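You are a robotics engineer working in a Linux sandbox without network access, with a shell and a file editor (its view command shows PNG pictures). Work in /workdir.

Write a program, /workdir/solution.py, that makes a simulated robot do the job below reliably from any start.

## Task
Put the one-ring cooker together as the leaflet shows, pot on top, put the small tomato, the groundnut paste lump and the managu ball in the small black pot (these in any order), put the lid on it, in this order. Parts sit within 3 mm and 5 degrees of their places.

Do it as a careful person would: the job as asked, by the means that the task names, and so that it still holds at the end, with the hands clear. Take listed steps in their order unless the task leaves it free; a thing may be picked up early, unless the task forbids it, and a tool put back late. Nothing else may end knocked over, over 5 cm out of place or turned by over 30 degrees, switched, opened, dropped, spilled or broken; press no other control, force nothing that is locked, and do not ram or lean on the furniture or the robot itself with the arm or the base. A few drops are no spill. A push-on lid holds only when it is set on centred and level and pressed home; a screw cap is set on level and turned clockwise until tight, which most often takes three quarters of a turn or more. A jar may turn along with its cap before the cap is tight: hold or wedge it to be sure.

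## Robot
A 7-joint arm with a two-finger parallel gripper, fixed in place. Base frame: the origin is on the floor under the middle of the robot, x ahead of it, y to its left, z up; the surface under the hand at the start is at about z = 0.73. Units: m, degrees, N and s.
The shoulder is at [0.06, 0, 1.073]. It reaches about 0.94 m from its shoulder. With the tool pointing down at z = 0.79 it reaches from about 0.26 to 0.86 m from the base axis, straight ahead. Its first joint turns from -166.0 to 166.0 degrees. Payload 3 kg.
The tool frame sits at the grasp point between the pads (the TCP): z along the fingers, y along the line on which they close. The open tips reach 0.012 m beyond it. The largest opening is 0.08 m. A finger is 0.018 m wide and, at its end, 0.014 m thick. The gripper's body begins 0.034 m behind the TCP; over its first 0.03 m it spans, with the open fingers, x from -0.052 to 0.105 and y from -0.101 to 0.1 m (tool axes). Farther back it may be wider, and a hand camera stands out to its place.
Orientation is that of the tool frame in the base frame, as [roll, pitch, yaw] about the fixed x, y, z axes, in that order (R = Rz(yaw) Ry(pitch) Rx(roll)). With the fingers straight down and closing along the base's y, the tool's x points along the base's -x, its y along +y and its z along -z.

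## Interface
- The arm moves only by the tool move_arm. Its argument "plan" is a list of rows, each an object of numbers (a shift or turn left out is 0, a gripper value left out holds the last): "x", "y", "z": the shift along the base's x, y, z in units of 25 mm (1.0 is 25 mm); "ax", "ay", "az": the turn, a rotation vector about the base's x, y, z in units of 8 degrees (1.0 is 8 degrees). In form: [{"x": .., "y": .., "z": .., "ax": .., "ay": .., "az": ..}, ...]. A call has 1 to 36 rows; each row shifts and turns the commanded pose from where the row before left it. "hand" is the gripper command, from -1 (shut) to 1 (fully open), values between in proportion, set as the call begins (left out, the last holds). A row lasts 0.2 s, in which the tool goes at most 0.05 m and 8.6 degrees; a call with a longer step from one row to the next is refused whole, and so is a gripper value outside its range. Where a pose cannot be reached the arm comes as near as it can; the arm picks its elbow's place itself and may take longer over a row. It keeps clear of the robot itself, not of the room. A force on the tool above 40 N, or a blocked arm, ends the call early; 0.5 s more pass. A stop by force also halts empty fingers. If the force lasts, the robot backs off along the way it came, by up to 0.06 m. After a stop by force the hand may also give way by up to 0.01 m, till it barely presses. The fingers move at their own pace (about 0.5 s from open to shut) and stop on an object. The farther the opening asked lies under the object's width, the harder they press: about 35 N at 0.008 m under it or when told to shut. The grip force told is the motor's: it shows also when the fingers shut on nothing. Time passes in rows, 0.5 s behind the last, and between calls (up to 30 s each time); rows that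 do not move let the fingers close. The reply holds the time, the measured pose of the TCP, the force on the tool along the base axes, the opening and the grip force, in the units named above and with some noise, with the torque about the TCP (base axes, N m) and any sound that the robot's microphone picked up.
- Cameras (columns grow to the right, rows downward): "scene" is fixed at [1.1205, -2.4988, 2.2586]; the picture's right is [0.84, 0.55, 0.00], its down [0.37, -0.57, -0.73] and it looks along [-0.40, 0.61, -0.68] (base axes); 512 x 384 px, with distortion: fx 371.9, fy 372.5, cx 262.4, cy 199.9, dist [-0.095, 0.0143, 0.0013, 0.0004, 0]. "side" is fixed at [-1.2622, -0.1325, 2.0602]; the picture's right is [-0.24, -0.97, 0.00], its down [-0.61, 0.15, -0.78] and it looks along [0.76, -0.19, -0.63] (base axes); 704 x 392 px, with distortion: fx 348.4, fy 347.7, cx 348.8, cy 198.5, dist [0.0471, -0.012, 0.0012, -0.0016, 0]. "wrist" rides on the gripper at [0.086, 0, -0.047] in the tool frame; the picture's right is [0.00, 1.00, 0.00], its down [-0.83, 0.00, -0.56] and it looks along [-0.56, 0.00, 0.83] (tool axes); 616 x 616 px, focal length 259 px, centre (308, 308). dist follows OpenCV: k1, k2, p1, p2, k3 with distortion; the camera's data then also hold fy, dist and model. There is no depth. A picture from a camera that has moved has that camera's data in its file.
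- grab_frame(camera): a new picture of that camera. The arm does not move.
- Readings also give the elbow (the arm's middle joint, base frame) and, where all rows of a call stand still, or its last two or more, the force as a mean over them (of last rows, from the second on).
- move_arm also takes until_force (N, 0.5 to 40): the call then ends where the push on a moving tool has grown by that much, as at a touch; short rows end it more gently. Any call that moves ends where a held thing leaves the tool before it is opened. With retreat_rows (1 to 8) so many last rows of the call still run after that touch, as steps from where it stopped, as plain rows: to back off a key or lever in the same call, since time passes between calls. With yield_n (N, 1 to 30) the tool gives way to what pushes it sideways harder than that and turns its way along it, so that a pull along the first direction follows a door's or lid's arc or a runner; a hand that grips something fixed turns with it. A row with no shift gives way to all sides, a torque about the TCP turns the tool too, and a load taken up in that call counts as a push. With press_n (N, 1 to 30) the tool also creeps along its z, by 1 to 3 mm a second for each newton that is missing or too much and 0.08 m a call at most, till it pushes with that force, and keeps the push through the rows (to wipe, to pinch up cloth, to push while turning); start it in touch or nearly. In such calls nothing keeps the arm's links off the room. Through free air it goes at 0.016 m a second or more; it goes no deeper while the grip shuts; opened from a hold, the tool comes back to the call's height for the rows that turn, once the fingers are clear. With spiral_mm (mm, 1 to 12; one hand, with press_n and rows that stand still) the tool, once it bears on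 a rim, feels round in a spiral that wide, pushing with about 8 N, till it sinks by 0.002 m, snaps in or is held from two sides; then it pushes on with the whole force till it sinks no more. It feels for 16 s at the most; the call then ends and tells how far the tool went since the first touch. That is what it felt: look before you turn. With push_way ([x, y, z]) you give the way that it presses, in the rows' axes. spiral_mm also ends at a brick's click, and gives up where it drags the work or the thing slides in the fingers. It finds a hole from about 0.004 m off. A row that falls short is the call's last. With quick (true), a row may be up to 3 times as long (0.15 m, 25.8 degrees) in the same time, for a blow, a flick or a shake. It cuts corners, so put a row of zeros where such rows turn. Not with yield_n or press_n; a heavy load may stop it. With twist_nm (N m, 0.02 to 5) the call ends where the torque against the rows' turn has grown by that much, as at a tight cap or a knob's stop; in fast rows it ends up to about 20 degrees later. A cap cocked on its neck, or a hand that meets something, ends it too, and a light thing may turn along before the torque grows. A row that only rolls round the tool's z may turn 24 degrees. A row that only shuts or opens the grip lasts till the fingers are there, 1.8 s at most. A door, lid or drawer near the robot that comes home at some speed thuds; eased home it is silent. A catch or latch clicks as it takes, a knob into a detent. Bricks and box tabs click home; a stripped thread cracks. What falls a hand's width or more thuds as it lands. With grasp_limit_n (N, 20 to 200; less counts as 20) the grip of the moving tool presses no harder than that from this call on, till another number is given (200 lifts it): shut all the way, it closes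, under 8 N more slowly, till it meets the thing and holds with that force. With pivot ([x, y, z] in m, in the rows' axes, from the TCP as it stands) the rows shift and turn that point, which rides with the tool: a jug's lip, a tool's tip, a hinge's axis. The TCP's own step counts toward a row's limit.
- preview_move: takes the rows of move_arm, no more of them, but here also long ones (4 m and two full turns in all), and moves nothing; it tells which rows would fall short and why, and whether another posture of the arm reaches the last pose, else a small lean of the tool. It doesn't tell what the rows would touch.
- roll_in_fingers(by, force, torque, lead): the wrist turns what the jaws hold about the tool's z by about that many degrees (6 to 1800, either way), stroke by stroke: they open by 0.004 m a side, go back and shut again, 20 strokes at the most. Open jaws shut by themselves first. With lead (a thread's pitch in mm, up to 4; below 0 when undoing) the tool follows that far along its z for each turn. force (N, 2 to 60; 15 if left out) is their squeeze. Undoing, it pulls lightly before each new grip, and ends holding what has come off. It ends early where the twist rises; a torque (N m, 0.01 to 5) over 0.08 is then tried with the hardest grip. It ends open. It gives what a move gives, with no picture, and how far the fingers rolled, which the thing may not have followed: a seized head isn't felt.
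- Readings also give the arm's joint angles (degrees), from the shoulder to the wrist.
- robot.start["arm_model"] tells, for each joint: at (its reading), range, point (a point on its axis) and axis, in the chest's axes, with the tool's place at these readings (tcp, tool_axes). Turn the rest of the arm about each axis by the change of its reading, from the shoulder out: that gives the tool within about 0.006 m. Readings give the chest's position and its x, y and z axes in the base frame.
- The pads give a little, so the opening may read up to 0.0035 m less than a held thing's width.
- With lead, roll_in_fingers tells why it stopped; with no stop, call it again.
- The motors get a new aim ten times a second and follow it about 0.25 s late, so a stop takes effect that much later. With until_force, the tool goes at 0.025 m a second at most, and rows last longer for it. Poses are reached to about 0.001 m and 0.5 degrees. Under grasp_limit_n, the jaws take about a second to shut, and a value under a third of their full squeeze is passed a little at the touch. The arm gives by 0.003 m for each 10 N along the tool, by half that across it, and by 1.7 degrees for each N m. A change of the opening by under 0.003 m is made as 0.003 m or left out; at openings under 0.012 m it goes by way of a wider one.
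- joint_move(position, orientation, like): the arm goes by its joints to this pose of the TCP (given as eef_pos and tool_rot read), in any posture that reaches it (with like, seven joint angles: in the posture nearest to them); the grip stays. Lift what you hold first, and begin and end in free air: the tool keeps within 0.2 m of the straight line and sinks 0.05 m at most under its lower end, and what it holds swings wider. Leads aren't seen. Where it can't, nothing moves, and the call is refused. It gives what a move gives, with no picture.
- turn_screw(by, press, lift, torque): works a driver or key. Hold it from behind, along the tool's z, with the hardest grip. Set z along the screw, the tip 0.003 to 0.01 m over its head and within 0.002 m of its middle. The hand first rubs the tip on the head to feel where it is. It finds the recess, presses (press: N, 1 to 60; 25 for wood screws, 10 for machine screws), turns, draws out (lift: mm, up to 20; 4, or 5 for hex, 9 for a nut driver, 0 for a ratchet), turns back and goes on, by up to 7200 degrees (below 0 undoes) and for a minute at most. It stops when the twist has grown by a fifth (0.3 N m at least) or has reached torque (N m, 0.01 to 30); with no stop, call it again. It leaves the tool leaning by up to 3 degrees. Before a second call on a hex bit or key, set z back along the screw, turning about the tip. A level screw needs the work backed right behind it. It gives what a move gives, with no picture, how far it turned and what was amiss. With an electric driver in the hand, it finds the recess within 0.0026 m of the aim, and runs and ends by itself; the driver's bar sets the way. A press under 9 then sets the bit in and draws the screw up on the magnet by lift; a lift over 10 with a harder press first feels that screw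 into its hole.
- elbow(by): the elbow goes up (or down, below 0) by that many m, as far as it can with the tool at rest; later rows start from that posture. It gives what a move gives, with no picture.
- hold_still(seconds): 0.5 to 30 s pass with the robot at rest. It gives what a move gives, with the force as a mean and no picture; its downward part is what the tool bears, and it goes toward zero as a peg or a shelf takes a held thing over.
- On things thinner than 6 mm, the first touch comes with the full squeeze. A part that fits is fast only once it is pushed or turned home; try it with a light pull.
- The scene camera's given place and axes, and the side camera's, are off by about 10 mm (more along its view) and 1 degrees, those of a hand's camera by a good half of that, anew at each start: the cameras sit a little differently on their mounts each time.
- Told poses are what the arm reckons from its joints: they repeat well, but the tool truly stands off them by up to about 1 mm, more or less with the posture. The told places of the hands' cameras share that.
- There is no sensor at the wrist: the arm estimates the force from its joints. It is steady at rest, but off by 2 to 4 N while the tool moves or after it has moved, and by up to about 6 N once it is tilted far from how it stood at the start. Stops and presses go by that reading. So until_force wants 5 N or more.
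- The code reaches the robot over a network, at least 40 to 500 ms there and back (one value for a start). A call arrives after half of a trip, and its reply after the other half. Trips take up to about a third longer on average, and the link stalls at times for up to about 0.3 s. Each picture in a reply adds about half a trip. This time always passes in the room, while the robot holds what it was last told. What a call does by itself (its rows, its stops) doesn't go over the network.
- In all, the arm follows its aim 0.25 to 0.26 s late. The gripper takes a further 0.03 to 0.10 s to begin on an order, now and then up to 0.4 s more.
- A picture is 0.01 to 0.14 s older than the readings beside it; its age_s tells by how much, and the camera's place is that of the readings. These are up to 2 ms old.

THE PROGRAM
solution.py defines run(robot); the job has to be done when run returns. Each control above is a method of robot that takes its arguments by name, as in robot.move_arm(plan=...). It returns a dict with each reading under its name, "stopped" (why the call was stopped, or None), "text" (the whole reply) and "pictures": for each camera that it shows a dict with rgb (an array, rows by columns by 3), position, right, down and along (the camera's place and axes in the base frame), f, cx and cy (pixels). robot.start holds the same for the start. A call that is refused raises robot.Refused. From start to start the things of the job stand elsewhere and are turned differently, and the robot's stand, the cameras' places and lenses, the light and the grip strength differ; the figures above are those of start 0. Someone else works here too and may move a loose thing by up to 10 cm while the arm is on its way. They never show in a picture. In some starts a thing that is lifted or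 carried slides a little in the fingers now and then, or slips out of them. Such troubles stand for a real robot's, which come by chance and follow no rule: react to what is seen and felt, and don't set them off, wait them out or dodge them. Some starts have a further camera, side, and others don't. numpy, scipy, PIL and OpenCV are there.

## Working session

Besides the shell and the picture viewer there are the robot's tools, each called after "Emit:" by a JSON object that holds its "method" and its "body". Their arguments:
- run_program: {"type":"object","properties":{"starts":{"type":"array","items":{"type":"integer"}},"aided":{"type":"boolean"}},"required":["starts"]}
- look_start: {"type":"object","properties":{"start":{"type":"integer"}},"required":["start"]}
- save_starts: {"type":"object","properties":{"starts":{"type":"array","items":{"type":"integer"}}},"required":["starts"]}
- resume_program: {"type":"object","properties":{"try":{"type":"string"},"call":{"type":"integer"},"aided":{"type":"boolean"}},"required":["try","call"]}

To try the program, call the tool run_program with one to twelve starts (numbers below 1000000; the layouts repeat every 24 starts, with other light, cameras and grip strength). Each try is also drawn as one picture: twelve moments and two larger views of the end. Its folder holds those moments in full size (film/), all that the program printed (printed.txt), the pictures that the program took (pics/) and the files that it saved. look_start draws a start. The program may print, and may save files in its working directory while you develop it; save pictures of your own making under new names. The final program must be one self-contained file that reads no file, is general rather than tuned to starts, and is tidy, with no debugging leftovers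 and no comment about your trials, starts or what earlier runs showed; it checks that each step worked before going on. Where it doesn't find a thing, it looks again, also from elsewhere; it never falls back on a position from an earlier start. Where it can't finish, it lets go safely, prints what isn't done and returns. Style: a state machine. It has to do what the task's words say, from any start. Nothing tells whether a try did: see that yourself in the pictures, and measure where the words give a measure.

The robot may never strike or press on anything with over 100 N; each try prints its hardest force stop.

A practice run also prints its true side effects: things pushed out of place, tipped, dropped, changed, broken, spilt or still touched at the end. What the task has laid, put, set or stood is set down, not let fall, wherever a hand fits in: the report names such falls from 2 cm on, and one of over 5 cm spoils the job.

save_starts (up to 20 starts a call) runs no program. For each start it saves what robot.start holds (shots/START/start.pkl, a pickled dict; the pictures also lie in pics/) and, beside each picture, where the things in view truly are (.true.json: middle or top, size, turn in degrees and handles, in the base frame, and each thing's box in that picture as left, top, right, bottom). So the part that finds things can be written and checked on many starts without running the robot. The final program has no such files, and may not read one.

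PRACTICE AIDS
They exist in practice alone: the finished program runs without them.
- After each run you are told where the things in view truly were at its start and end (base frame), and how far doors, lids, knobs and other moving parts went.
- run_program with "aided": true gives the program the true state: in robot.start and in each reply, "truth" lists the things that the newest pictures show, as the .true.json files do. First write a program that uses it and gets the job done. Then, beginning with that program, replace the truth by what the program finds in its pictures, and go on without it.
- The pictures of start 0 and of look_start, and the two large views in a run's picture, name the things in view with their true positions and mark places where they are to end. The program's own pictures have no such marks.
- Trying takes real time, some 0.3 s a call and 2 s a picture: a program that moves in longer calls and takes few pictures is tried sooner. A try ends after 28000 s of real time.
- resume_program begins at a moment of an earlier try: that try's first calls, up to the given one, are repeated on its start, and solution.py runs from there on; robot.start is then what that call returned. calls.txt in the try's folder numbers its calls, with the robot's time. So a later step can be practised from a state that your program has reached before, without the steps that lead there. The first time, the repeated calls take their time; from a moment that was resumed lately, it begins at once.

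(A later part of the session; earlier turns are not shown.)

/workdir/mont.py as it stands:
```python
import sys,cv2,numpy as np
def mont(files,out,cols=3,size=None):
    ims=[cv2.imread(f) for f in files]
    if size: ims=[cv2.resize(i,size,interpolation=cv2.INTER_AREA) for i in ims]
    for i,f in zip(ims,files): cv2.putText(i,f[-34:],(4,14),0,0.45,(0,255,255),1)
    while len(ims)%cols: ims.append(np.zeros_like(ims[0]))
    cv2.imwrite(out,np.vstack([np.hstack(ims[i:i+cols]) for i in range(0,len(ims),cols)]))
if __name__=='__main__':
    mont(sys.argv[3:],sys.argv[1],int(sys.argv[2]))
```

View /workdir/v/m1.png

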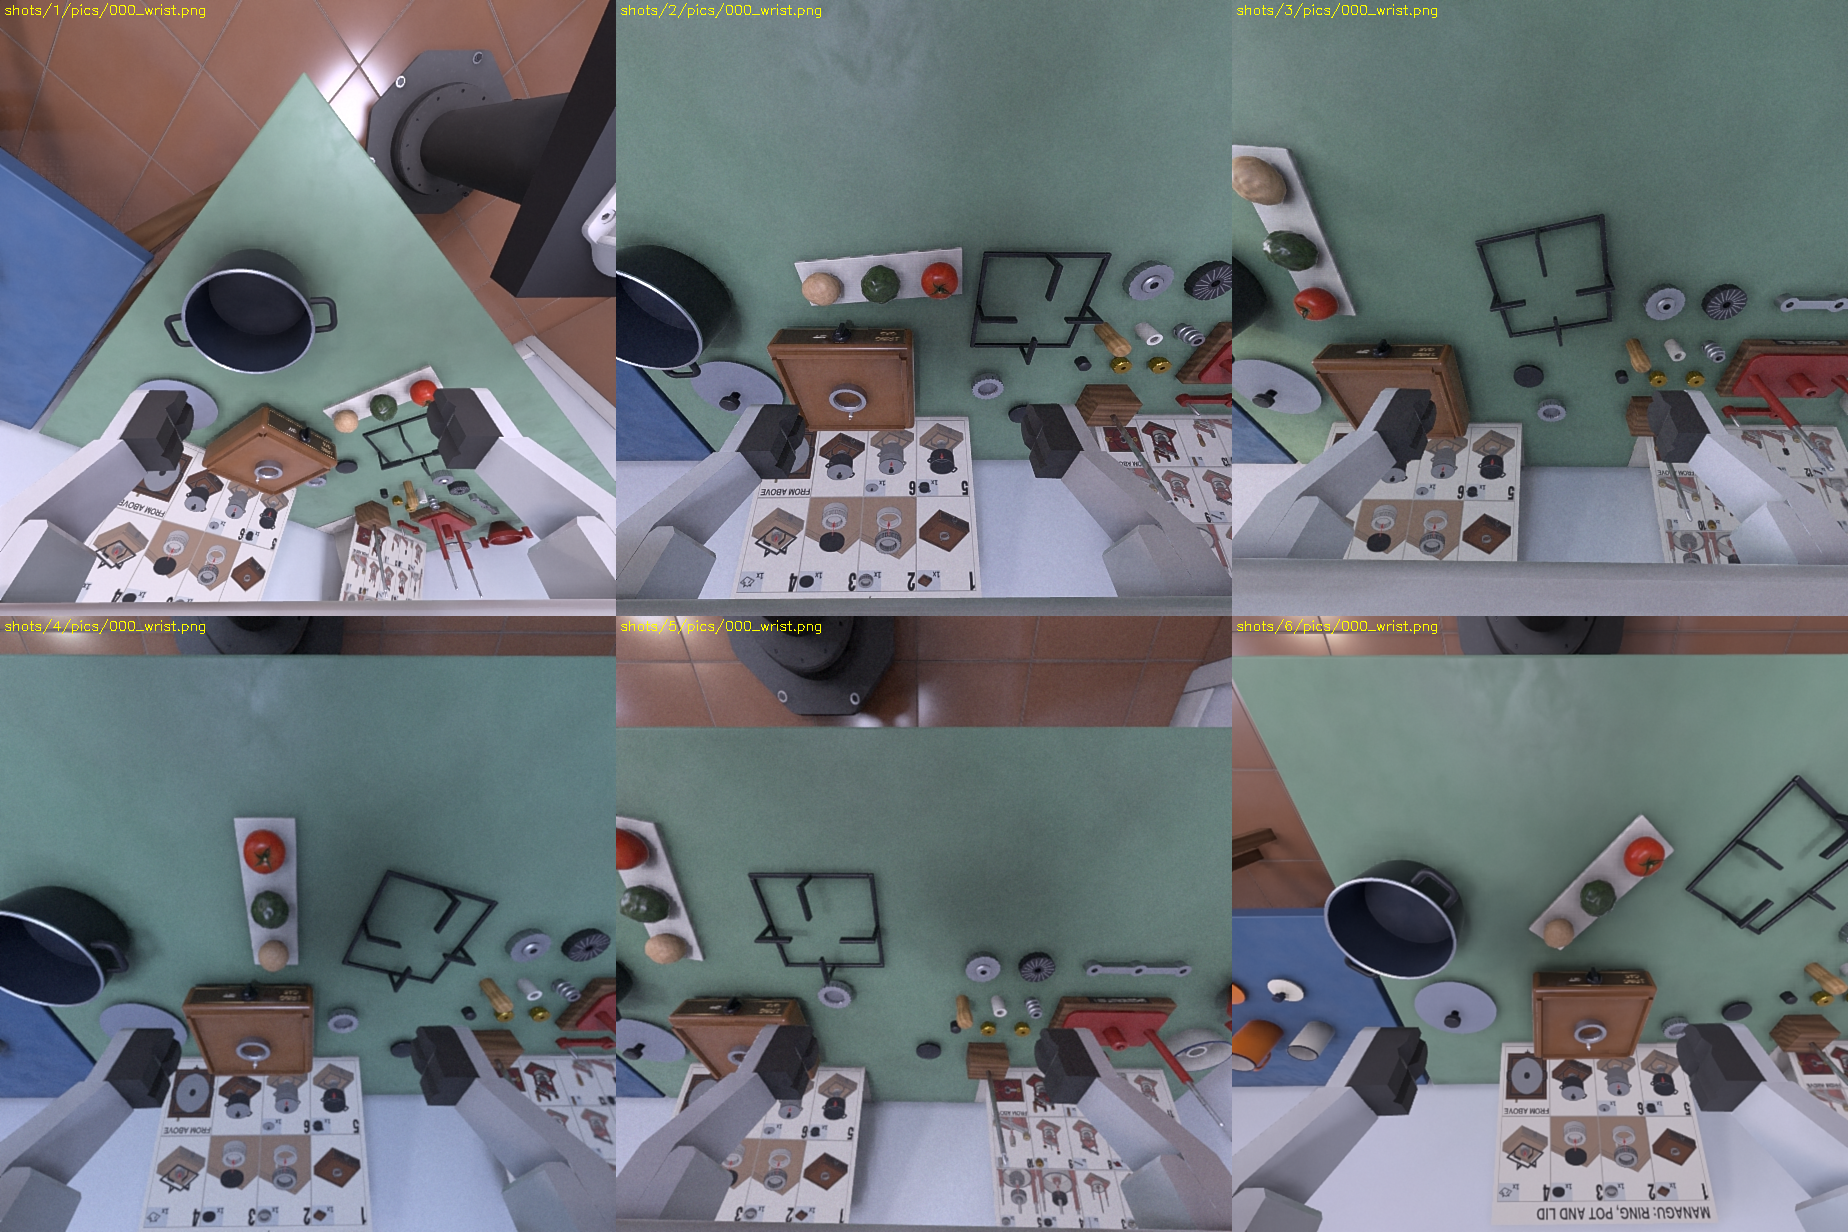

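View /workdir/v/m2.png

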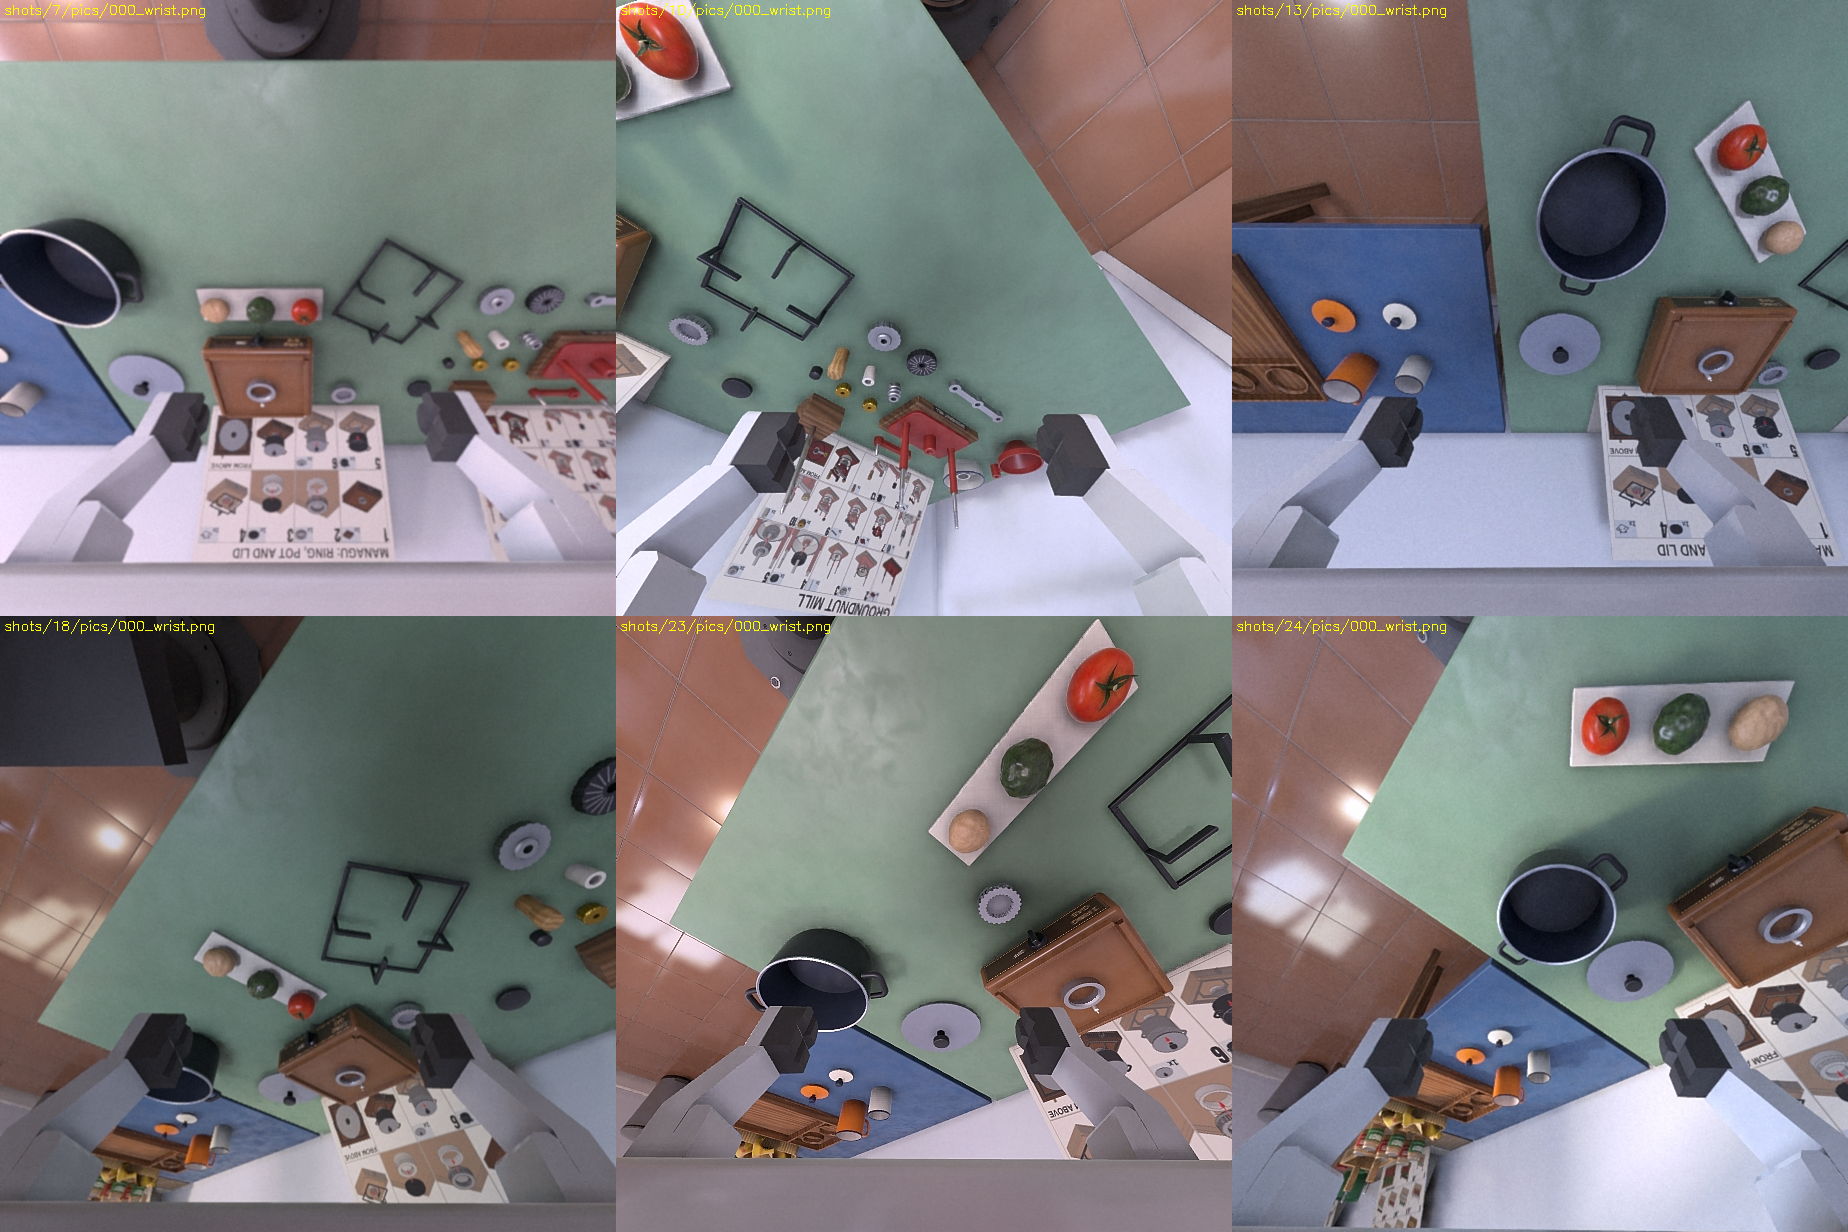

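```bash
cd /workdir; mkdir -p dev; cat > dev/base.py <<'E'
import numpy as np, cv2, json, pickle
from scipy.spatial.transform import Rotation as Rot
CAM_P=np.array([0.086,0,-0.047]); 
def rot_of(r): return Rot.from_euler('xyz',r['tool_rot'],degrees=True).as_matrix()
def tool_R(az,lean=0.0,roll=0.0):
    """fingers down, camera on the near side when heading az; lean tips the fingers outward; roll about tool z"""
    R0=np.diag([-1.,1,-1])
    return Rot.from_euler('z',az,degrees=True).as_matrix()@Rot.from_euler('y',-lean,degrees=True).as_matrix()@R0@Rot.from_euler('z',roll,degrees=True).as_matrix()
class Arm:
    def __init__(s,robot):
        s.r=robot; s.last=robot.start; s.p=np.array(s.last['eef_pos']); s.R=rot_of(s.last)
    def rows(s,p,R,step=0.04,turn=7.5):
        d=np.array(p)-s.p; rv=Rot.from_matrix(R@s.R.T).as_rotvec(degrees=True)
        n=int(max(1,np.ceil(np.linalg.norm(d)/step),np.ceil(np.linalg.norm(rv)/turn)))
        d=d/n/0.025; rv=rv/n/8
        return [dict(x=float(d[0]),y=float(d[1]),z=float(d[2]),ax=float(rv[0]),ay=float(rv[1]),az=float(rv[2]))]*n
    def go(s,p,R=None,step=0.04,**kw):
        R=s.R if R is None else R
        rows=s.rows(p,R,step)
        for i in range(0,len(rows),36):
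            s.last=s.r.move_arm(plan=rows[i:i+36],**kw)
        s.p=np.array(s.last['eef_pos']); s.R=rot_of(s.last)
        print('go',np.round(p,4),'->',s.p,np.round(np.degrees(Rot.from_matrix(R@s.R.T).magnitude()),2),s.last['stopped'],s.last['force'],s.last['joint angles'],list(s.last.get('pictures',{})))
        return s.last
    def cam_at(s,target,dist,R):
        along=R@np.array([-0.5623,0,0.8269])
        return np.array(target)-dist*along-R@CAM_P
E
cat dev/base.py > solution.py; cat >> solution.py <<'E'
def run(robot):
    a=Arm(robot)
    print(robot.start.get('truth'))
    c=np.array([0.748,-0.02,0.8])
    r=a.go([0.55,-0.02,1.08],tool_R(0,0)); print(r['text']); print(r.keys())
    r=robot.grab_frame(camera='wrist'); print(r['text']); print(r.keys())
    # leaflet
    for p,l in (([0.72,-0.02,1.0],35),([0.80,0.05,0.98],40),([0.80,-0.09,0.98],40),([0.80,0.05,0.90],40),([0.80,-0.09,0.90],40)):
        a.go(p,tool_R(0,l)); robot.grab_frame(camera='wrist')
    a.go([0.7,-0.02,1.0],tool_R(0,0)); robot.grab_frame(camera='wrist')
    R=tool_R(0,-20)
    a.go([0.72,-0.02,0.93],R); robot.grab_frame(camera='wrist')
    R=tool_R(0,0)
    a.go([0.75,-0.02,0.85],R); robot.grab_frame(camera='wrist')
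    print(robot.preview_move(plan=[dict(x=8,z=-4)])['text'])
    a.go([0.7,0.1,0.95],R)
    R=tool_R(15,0)
    a.go([0.76,0.21,0.80],R); robot.grab_frame(camera='wrist')
    R=tool_R(20,20)
    a.go([0.85,0.30,0.80],R); robot.grab_frame(camera='wrist')
    R=tool_R(0,0)
    a.go([0.7,0.25,0.92],R)
    a.go([0.56,0.265,0.88],R); robot.grab_frame(camera='wrist')
    a.go([0.50,0.265,0.82],R); robot.grab_frame(camera='wrist')
    a.go([0.50,0.04,0.83],R); robot.grab_frame(camera='wrist')
    a.go([0.50,-0.1,0.95],R)
    a.go([0.52,-0.257,0.92],R); robot.grab_frame(camera='wrist')
    a.go([0.76,-0.24,0.92],R); 
    a.go([0.76,-0.24,0.82],tool_R(-15,15)); robot.grab_frame(camera='wrist')
E
```

```text
(no output)
```

Emit:
{"method": "run_program", "body": {"starts": [2], "aided": true}}

```text
start 2: the program ran to its end; ended at 36 s after 37 calls; force stops 0; side effects: none; picture: runs/003_start2/film.png
truly, at the start (base frame, m): burner crown middle [0.784, 0.22, 0.74], turned 37.0 degrees; little burner cap middle [0.877, 0.307, 0.737], turned -13.0 degrees; square pan support middle [0.61, 0.265, 0.753], turned 0.0 degrees; small black pot middle [0.589, -0.257, 0.769], turned -176.0 degrees; small tomato middle [0.556, 0.122, 0.757], turned 25.0 degrees; groundnut paste lump middle [0.571, -0.037, 0.755], turned -85.0 degrees; managu ball middle [0.563, 0.043, 0.758], turned -85.0 degrees; steel pot lid middle [0.805, -0.252, 0.75], turned -90.0 degrees; prep board middle [0.563, 0.042, 0.734], turned -85.0 degrees; one-ring cooker middle [0.748, -0.02, 0.769], turned -90.0 degrees; crank grip middle [0.655, 0.39, 0.758], turned -90.0 degrees; upper burr middle [0.565, 0.415, 0.74], turned -90.0 degrees
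truly, at the end (base frame, m): little burner cap middle [0.877, 0.307, 0.737], turned -13.0 degrees; square pan support middle [0.61, 0.265, 0.753], turned 0.0 degrees; small black pot middle [0.589, -0.257, 0.769], turned -176.0 degrees; small tomato middle [0.556, 0.122, 0.757], turned 25.0 degrees; managu ball middle [0.563, 0.043, 0.758], turned -85.0 degrees; steel pot lid middle [0.805, -0.252, 0.75], turned -90.0 degrees; one-ring cooker middle [0.748, -0.02, 0.769], turned -90.0 degrees; leaflet middle [0.993, -0.012, 0.863], turned -89.0 degrees; prep board middle [0.563, 0.042, 0.734], turned -85.0 degrees; sugar pot middle [0.825, -0.59, 0.759], turned -90.0 degrees; sugar pot lid middle [0.695, -0.59, 0.745], turned -90.0 degrees
'taken', 'truth', 'pictures'])
go [ 0.72 -0.02  1.  ] -> [ 0.7205 -0.0187  1.0007] 0.28 None [0.3, -0.9, 2.0] [3.7, 14.4, -4.1, 125.0, 12.0, 6.0, -11.6] []
go [0.8  0.05 0.98] -> [0.7994 0.0493 0.9803] 0.43 None [-0.3, -2.3, 1.3] [15.1, 28.8, -11.0, 109.7, 8.4, 1.8, -1.0] []
go [ 0.8  -0.09  0.98] -> [ 0.8005 -0.0892  0.9798] 0.19 None [0.0, 0.2, 2.2] [-14.2, 29.2, 9.1, 108.0, 11.7, 3.5, -19.2] []
go [0.8  0.05 0.9 ] -> [0.7999 0.0485 0.8991] 0.22 None [0.4, -2.1, 2.2] [11.6, 37.9, -6.4, 108.0, 12.7, -5.5, -5.1] []
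go [ 0.8  -0.09  0.9 ] -> [ 0.7998 -0.0901  0.9004] 0.13 None [0.9, -1.3, 1.2] [-16.9, 38.4, 11.5, 107.3, 5.8, -4.6, -16.3] []
go [ 0.7  -0.02  1.  ] -> [ 0.7001 -0.0188  0.9988] 0.17 None [1.7, 0.2, -0.8] [-1.7, 19.7, 0.1, 102.9, -0.2, 57.3, -1.5] []
go [ 0.72 -0.02  0.93] -> [ 0.7206 -0.0206  0.9314] 0.45 None [-0.8, 1.7, 0.5] [-1.6, 40.7, 0.0, 76.7, -0.4, 82.3, -1.5] []
go [ 0.75 -0.02  0.85] -> [ 0.7492 -0.02    0.8499] 0.5 None [-1.2, -0.8, 1.9] [-1.6, 40.2, 0.0, 93.2, -0.3, 47.0, -1.4] []
would fall short: row 1 (row 1: the arm is stretched; short by 0.097 m and 0.0 degrees; no clear posture reaches the last pose from here)
go [0.7  0.1  0.95] -> [0.7002 0.1005 0.9499] 0.46 None [2.8, -0.6, 1.6] [6.7, 24.5, 2.3, 103.3, -1.0, 52.1, 9.1] []
go [0.76 0.21 0.8 ] -> [0.7614 0.2096 0.7997] 0.44 None [0.9, 0.0, -0.2] [13.0, 53.0, 4.9, 78.2, -5.3, 49.3, 4.7] []
go [0.85 0.3  0.8 ] -> [0.8491 0.3    0.8001] 0.14 None [0.0, -1.2, -0.6] [17.9, 69.5, 5.2, 54.0, -7.4, 36.7, 3.8] []
go [0.7  0.25 0.92] -> [0.6999 0.2497 0.9201] 0.62 None [1.6, -0.6, -2.5] [18.9, 33.1, 2.8, 94.2, -1.8, 52.2, 22.2] []
go [0.56  0.265 0.88 ] -> [0.5601 0.2654 0.8797] 0.37 None [-0.1, 0.5, 0.1] [23.6, 19.2, 4.4, 124.0, -2.7, 36.8, 30.1] []
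go [0.5   0.265 0.82 ] -> [0.5002 0.2645 0.8205] 0.57 None [1.1, -1.0, 1.5] [25.7, 20.7, 4.9, 134.0, -3.6, 26.0, 33.3] []
go [0.5  0.04 0.83] -> [0.5001 0.0402 0.8297] 0.4 None [1.2, 2.0, 0.6] [5.2, 11.1, 0.0, 148.4, 1.0, 20.5, 4.3] []
go [ 0.5  -0.1   0.95] -> [ 0.5008 -0.0987  0.95  ] 0.36 None [-0.8, -0.3, 1.3] [-4.3, -5.7, -8.3, 145.2, -1.6, 40.2, -11.3] []
go [ 0.52  -0.257  0.92 ] -> [ 0.5195 -0.2575  0.92  ] 0.14 None [-0.1, 1.5, -1.9] [-13.3, 9.5, -15.9, 131.5, 4.3, 39.5, -32.4] []
go [ 0.76 -0.24  0.92] -> [ 0.7601 -0.2405  0.9206] 0.14 None [1.8, -0.7, 1.3] [-11.7, 44.0, -10.1, 76.0, 8.0, 60.7, -23.0] []
go [ 0.76 -0.24  0.82] -> [ 0.7599 -0.2404  0.8208] 0.53 None [0.6, 1.4, 1.1] [-9.0, 47.2, -11.2, 91.6, 17.2, 27.9, -14.4] []
```

```bash
cd /workdir; ls runs/003_start2 runs/003_start2/pics; head -c 5000 runs/003_start2/printed.txt | tail -c 2600; cat runs/003_start2/calls.txt | head -8; cat runs/003_start2/pics/003_wrist.json
```

```text
runs/003_start2:
calls.txt
film
film.png
pics
printed.txt
solution.py

runs/003_start2/pics:
000_scene.json
000_scene.png
000_side.json
000_side.png
000_wrist.json
000_wrist.png
002_wrist.json
002_wrist.png
004_wrist.json
004_wrist.png
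006_wrist.json
006_wrist.png
009_wrist.json
009_wrist.png
011_wrist.json
011_wrist.png
013_wrist.json
013_wrist.png
016_wrist.json
016_wrist.png
018_wrist.json
018_wrist.png
020_wrist.json
020_wrist.png
025_wrist.json
025_wrist.png
027_wrist.json
027_wrist.png
030_wrist.json
030_wrist.png
033_wrist.json
033_wrist.png
035_wrist.json
035_wrist.png
039_wrist.json
039_wrist.png
042_wrist.json
042_wrist.png
ce', 'joint angles', 'elbow', "joints allow a turn about the tool's z of", 'chest position', 'chest axes', 'truth', 'pictures'])
taken
dict_keys(['stopped', 'text', 'taken', 'truth', 'pictures'])
go [ 0.72 -0.02  1.  ] -> [ 0.7205 -0.0187  1.0007] 0.28 None [0.3, -0.9, 2.0] [3.7, 14.4, -4.1, 125.0, 12.0, 6.0, -11.6] []
go [0.8  0.05 0.98] -> [0.7994 0.0493 0.9803] 0.43 None [-0.3, -2.3, 1.3] [15.1, 28.8, -11.0, 109.7, 8.4, 1.8, -1.0] []
go [ 0.8  -0.09  0.98] -> [ 0.8005 -0.0892  0.9798] 0.19 None [0.0, 0.2, 2.2] [-14.2, 29.2, 9.1, 108.0, 11.7, 3.5, -19.2] []
go [0.8  0.05 0.9 ] -> [0.7999 0.0485 0.8991] 0.22 None [0.4, -2.1, 2.2] [11.6, 37.9, -6.4, 108.0, 12.7, -5.5, -5.1] []
go [ 0.8  -0.09  0.9 ] -> [ 0.7998 -0.0901  0.9004] 0.13 None [0.9, -1.3, 1.2] [-16.9, 38.4, 11.5, 107.3, 5.8, -4.6, -16.3] []
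go [ 0.7  -0.02  1.  ] -> [ 0.7001 -0.0188  0.9988] 0.17 None [1.7, 0.2, -0.8] [-1.7, 19.7, 0.1, 102.9, -0.2, 57.3, -1.5] []
go [ 0.72 -0.02  0.93] -> [ 0.7206 -0.0206  0.9314] 0.45 None [-0.8, 1.7, 0.5] [-1.6, 40.7, 0.0, 76.7, -0.4, 82.3, -1.5] []
go [ 0.75 -0.02  0.85] -> [ 0.7492 -0.02    0.8499] 0.5 None [-1.2, -0.8, 1.9] [-1.6, 40.2, 0.0, 93.2, -0.3, 47.0, -1.4] []
would fall short: row 1 (row 1: the arm is stretched; short by 0.097 m and 0.0 degrees; no clear posture reaches the last pose from here)
go [0.7  0.1  0.95] -> [0.7002 0.1005 0.9499] 0.46 None [2.8, -0.6, 1.6] [6.7, 24.5, 2.3, 103.3, -1.0, 52.1, 9.1] []
go [0.76 0.21 0.8 ] -> [0.7614 0.2096 0.7997] 0.44 None [0.9, 0.0, -0.2] [13.0, 53.0, 4.9, 78.2, -5.3, 49.3, 4.7] []
go [0.85 0.3  0.8 ] -> [0.8491 0.3    0.8001] 0.14 None [0.0, -1.2, -0.6] [17.9, 69.5, 5.2, 54.0, -7.4, 36.7, 3.8] []
go [0.7  0.25 0.92] -> [0.6999 0.2497 0.9201] 0.62 None [1.6, -0.6, -2.5] [18.9, 33.1, 2.8, 94.2, -1.8, 52.2, 22.2] []
go [0.56  0.265 0.88 ] -> [0.5601 0.2654 0.8797] 0.37 None [-0.1, 0.5, 0.1] [23.6, 19.2, 4.4, 124.0, -2.7, 36.8, 30.1] []
go [0.5   0.265 0.82 ] -> [0.5002 0.2645 0.8205] 0.57 None [1.1, -1.0, 1.5] [25.7, 20.7, 4.9, 134.0, -3.6, 26.0, 33.3] []
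go [0.5  0.04 0.83] -> [0.5001 0.0402 0.8297] 0.4 None [1.2, 2.0, 0.6] [5.2, 11.1, 0.0, 148.4, 1.0, 20.5, 4.3] []
go [ 0.5  -0.1   0.95] -> [ 0.5008 -0.0987  0.95  ] 0.36 None [-0.8, -0.3, 1.3] [-4.3, -5.7, -8.3, 145.2, -1.6, 40.2, -11.3] []
go [ 0.52  -0.257  0.92 ] -> [ 0.5195 -0.2575  0.92  ] 0.14 None [-0.1, 1.5, -1.9] [-13.3, 9.5, -15.9, 131.5, 4.3, 39.5, -32.4] []
go [ 0.76 -0.24  0.92] -> [ 0.7601 -0.2405  0.9206] 0.14 None [1.8, -0.7, 1.3] [-11.7, 44.0, -10.1, 76.0, 8.0, 60.7, -23.0] []
go [ 0.76 -0.24  0.82] -> [ 0.7599 -0.2404  0.8208] 0.53 None1 1.5 s move_arm
2 1.6 s grab_frame
3 3.3 s move_arm
4 3.4 s grab_frame
5 4.7 s move_arm
6 4.8 s grab_frame
7 6.2 s move_arm
8 6.3 s grab_framecat: runs/003_start2/pics/003_wrist.json: No such file or directory
```

```bash
cd /workdir; head -c 2700 runs/003_start2/printed.txt | tail -c 1000; P=runs/003_start2/pics; python3 - <<'E'
import cv2,numpy as np
P='runs/003_start2/pics/'
ims=[cv2.imread(P+f'{i:03d}_wrist.png')[::-1,::-1] for i in (4,6,9,11)]
ims=[cv2.resize(i,None,fx=1.6,fy=1.6,interpolation=cv2.INTER_CUBIC) for i in ims]
cv2.imwrite('v/a.png',np.vstack([np.hstack(ims[:2]),np.hstack(ims[2:])]))
E
python3 mont.py v/b.png 3 $P/{016,018,020,025,027,030,033,035,039}_wrist.png
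```

```text
lt': 0, 'foot_top_z': [0.73, 0.751]}]
go [ 0.55 -0.02  1.08] -> [ 0.5498 -0.0207  1.0797] 0.1 None [-0.8, 0.7, 0.5] [6.6, -10.2, -8.6, 128.7, -1.7, 61.4, -1.1] []
time_s: 1.5
eef_pos: [0.5498, -0.0207, 1.0797]
tool_rot: [-180.0, -0.1, 180.0]
force: [-0.8, 0.7, 0.5]
moment: [-0.08, -0.09, 0.05]
opening: 0.08
finger_force: 0.1
joint angles: [6.6, -10.2, -8.6, 128.7, -1.7, 61.4, -1.1]
elbow: [0.086, -0.0098, 1.3978]
joints allow a turn about the tool's z of: [120.0, -210.0]
chest position: [-0.0001, 0.0001, 1.0729]
chest axes: [[1.0, -0.0001, 0.0], [0.0001, 1.0, -0.0001], [0.0, 0.0001, 1.0]]
dict_keys(['stopped', 'text', 'time_s', 'eef_pos', 'tool_rot', 'force', 'moment', 'opening', 'finger_force', 'joint angles', 'elbow', "joints allow a turn about the tool's z of", 'chest position', 'chest axes', 'truth', 'pictures'])
taken
dict_keys(['stopped', 'text', 'taken', 'truth', 'pictures'])
go [ 0.72 -0.02  1.  ] -> [ 0.7205 -0.0187  1.0007] 0.28 None [0.3, -0.9, 2.0] [3.7, 14.4, -4.1, 125.0, 
```

View /workdir/v/a.png

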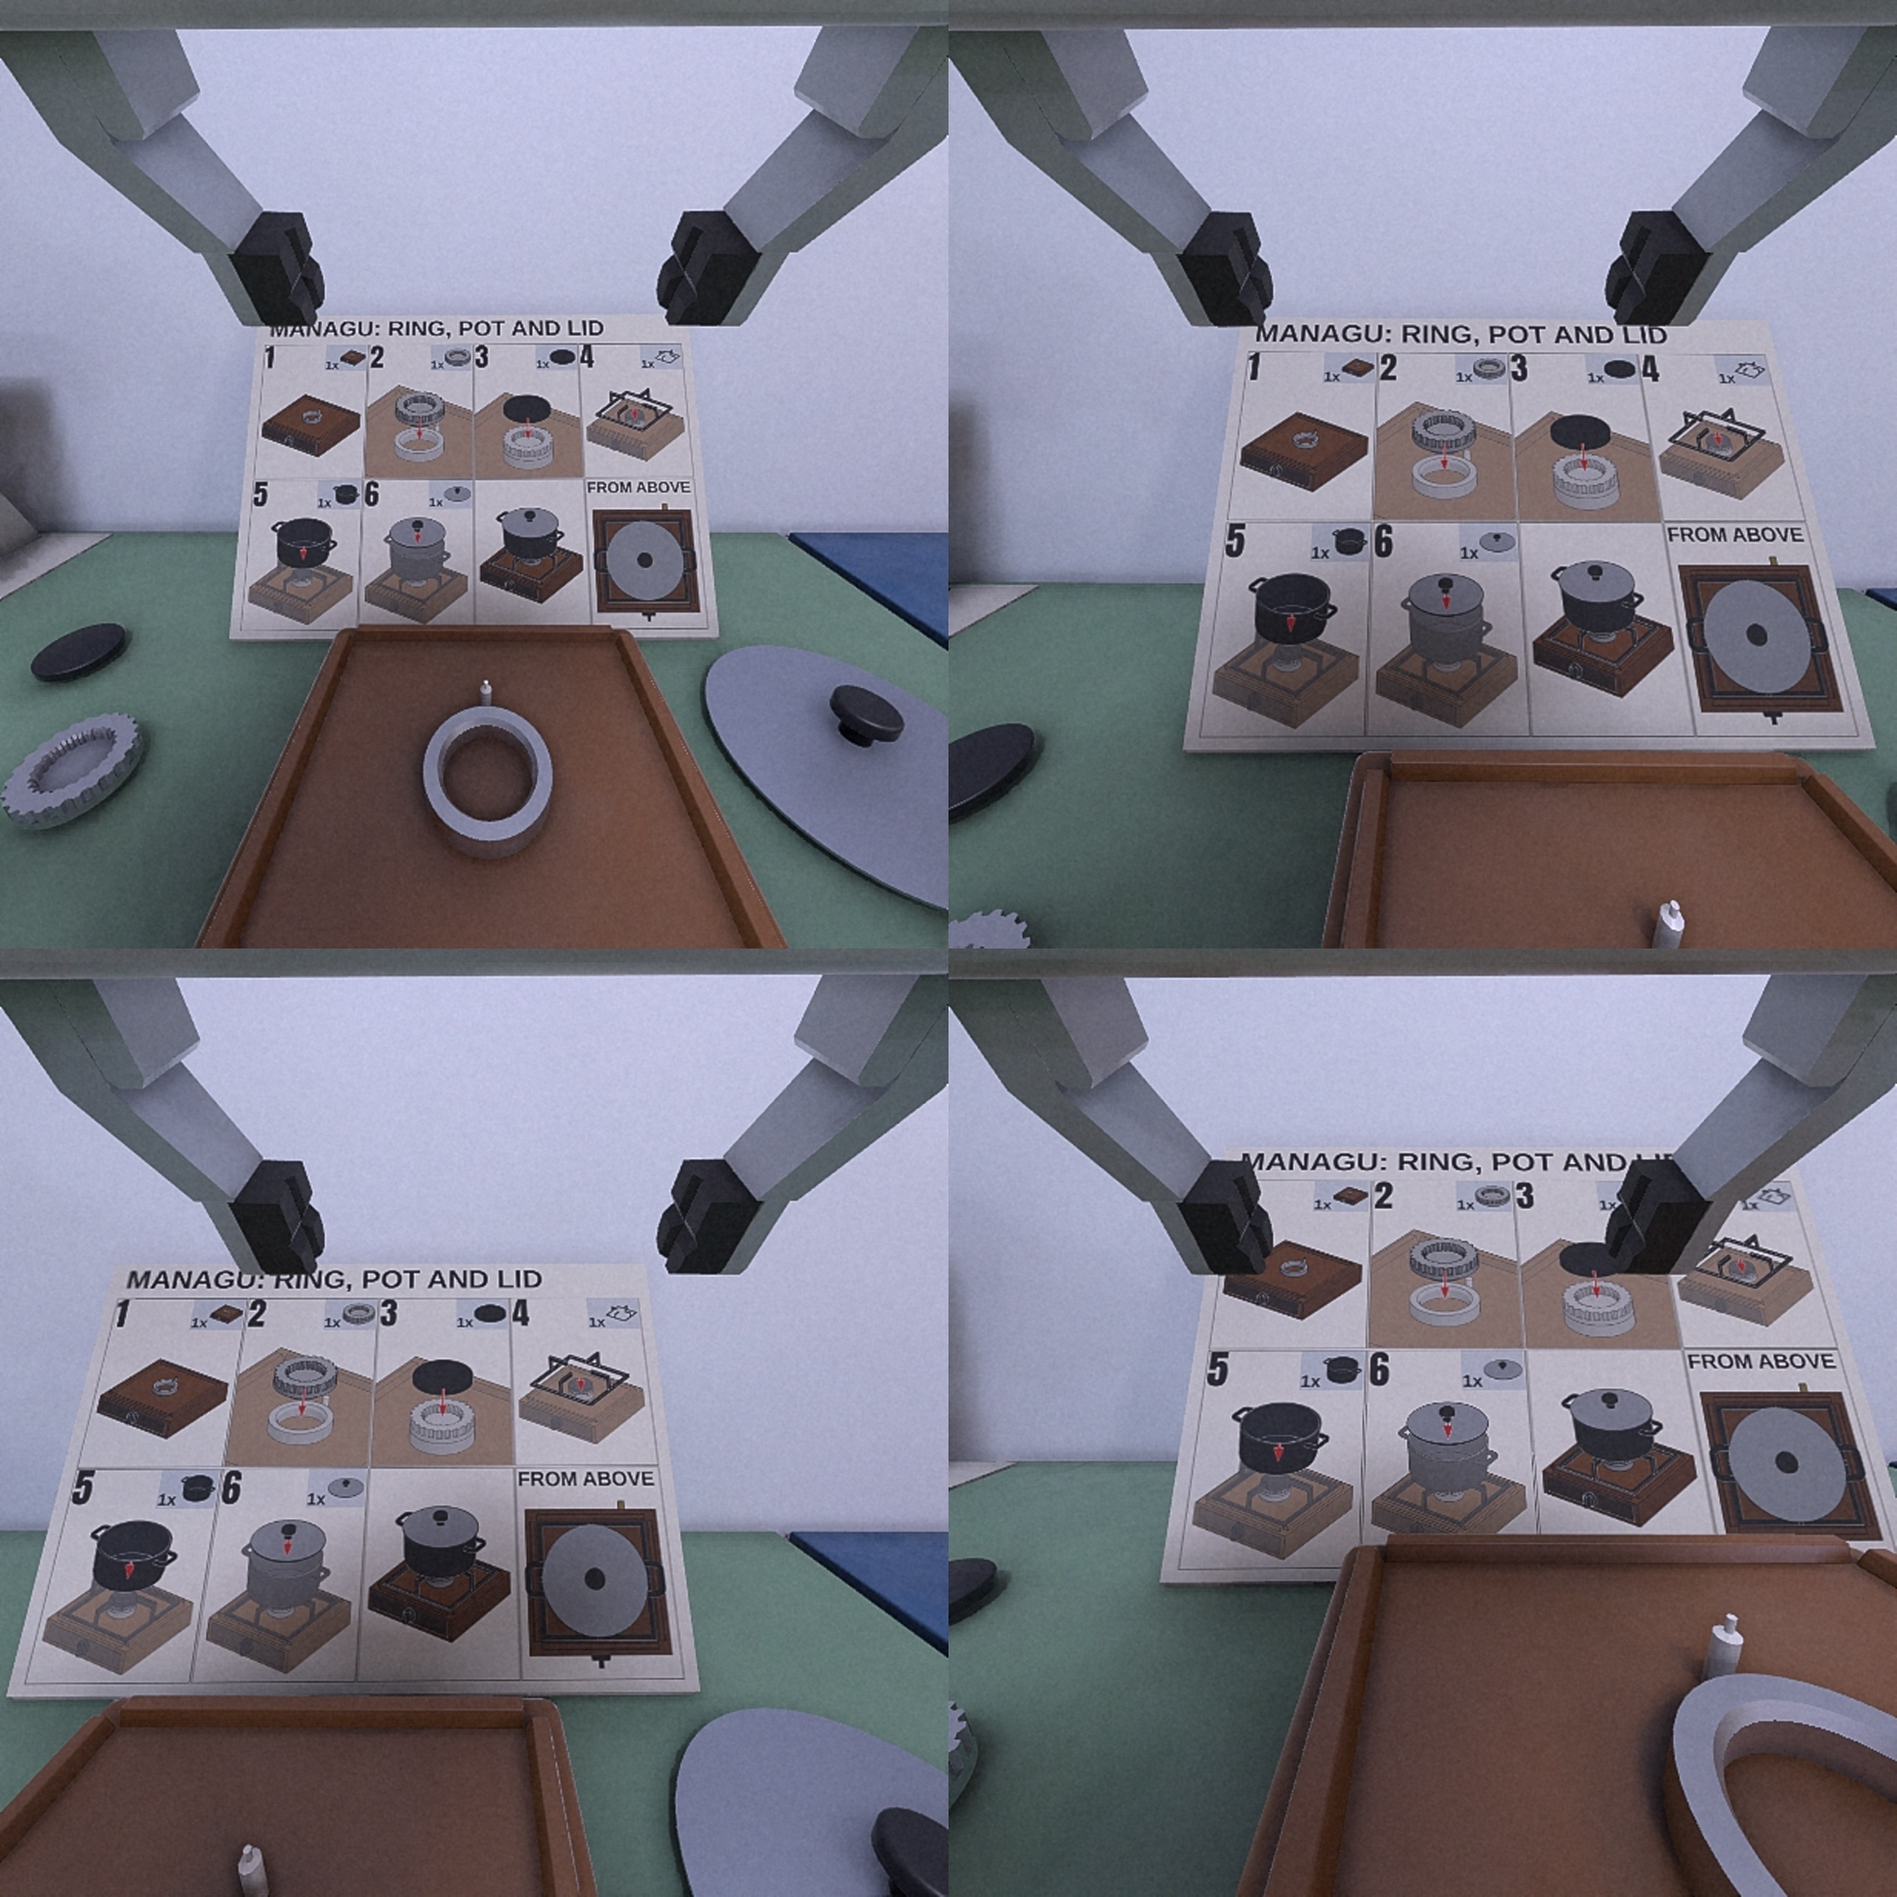

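View /workdir/v/b.png

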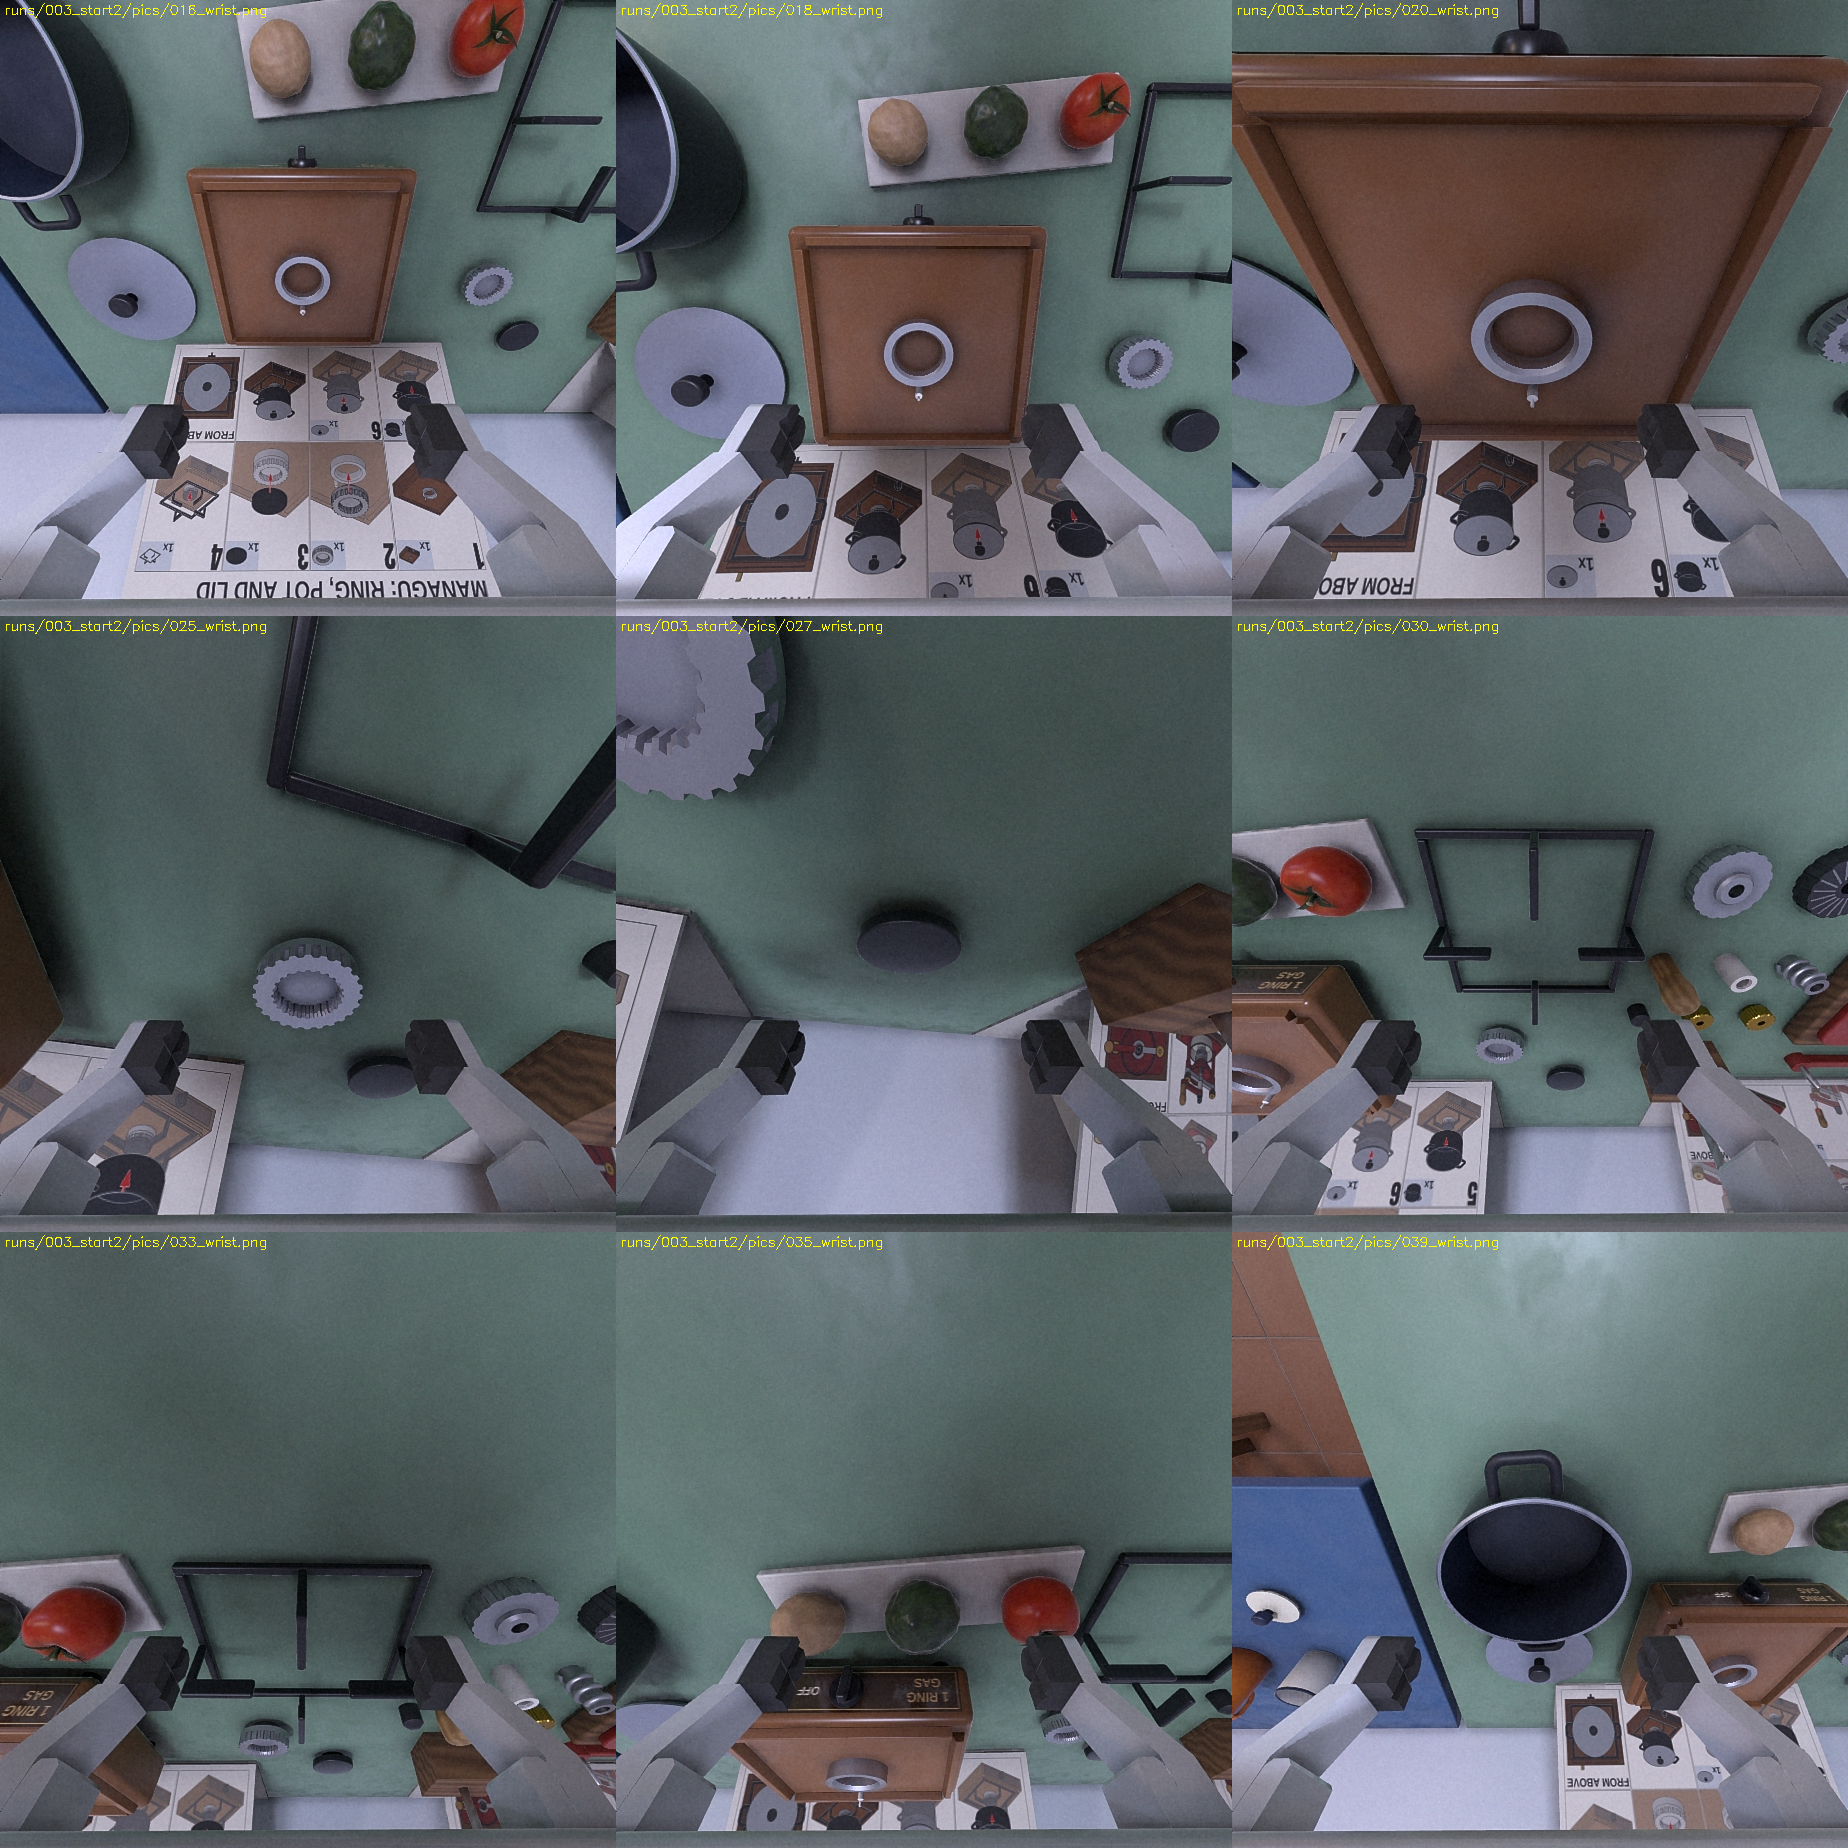

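```bash
cd /workdir; cat dev/base.py > solution.py; cat >> solution.py <<'E'
def run(robot):
    a=Arm(robot)
    a.go([0.42,0.0,0.9],tool_R(0,0))
    for i in range(2):
        r=robot.move_arm(plan=[{}]*2); print('still',r['eef_pos'],r['tool_rot'],r['force'],r['time_s'])
    for i in range(3):
        r=robot.move_arm(plan=[dict(x=0.02)]); print('x+.5mm',r['eef_pos'],r['tool_rot'],r['force'],r['time_s'])
    for i in range(3):
        r=robot.move_arm(plan=[dict(y=0.04)]); print('y+1mm',r['eef_pos'],r['tool_rot'],r['force'],r['time_s'])
    for i in range(3):
        r=robot.move_arm(plan=[dict(y=-0.4)]); print('y-10mm',r['eef_pos'],r['tool_rot'],r['force'],r['time_s'])
    a.p=np.array(r['eef_pos']);a.R=rot_of(r)
    def probe(R,name,z0,p=(0.38,0.0)):
        a.go([*p,z0],R)
        r=robot.move_arm(plan=[dict(z=-0.16)]*30,until_force=6)
        print('PROBE',name,round(r['eef_pos'][2]-0.73,4),r['stopped'],r['force'],r['moment'],r['time_s'])
        a.p=np.array(r['eef_pos']);a.R=rot_of(r)
        a.go([*p,0.82],R)
    probe(tool_R(0,0),'down',0.76)
    for l in (-15,-25,-35,-45,-55):
        probe(tool_R(0,l),f'camera up {-l}',0.785,(0.36,0))
    a.go([0.4,0,0.86],tool_R(0,0))
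    for l in (10,15,20,25):
        probe(tool_R(0,l),f'camera down {l}',0.785,(0.47,0))
    a.go([0.4,0,0.86],tool_R(0,0))
    for l in (-20,-30,20,30):
        probe(Rot.from_euler('x',l,degrees=True).as_matrix()@tool_R(0,0),f'side {l}',0.785,(0.40,0))
    a.go([0.4,0,0.82],tool_R(0,0))
    for h in (0.5,0,-0.5,-1):
        r=robot.move_arm(plan=[{}]*4,hand=h); print(h,r['opening'],r['finger_force']); robot.grab_frame(camera='wrist')
    probe(tool_R(0,0),'down shut',0.76)
E
```

```text
(no output)
```

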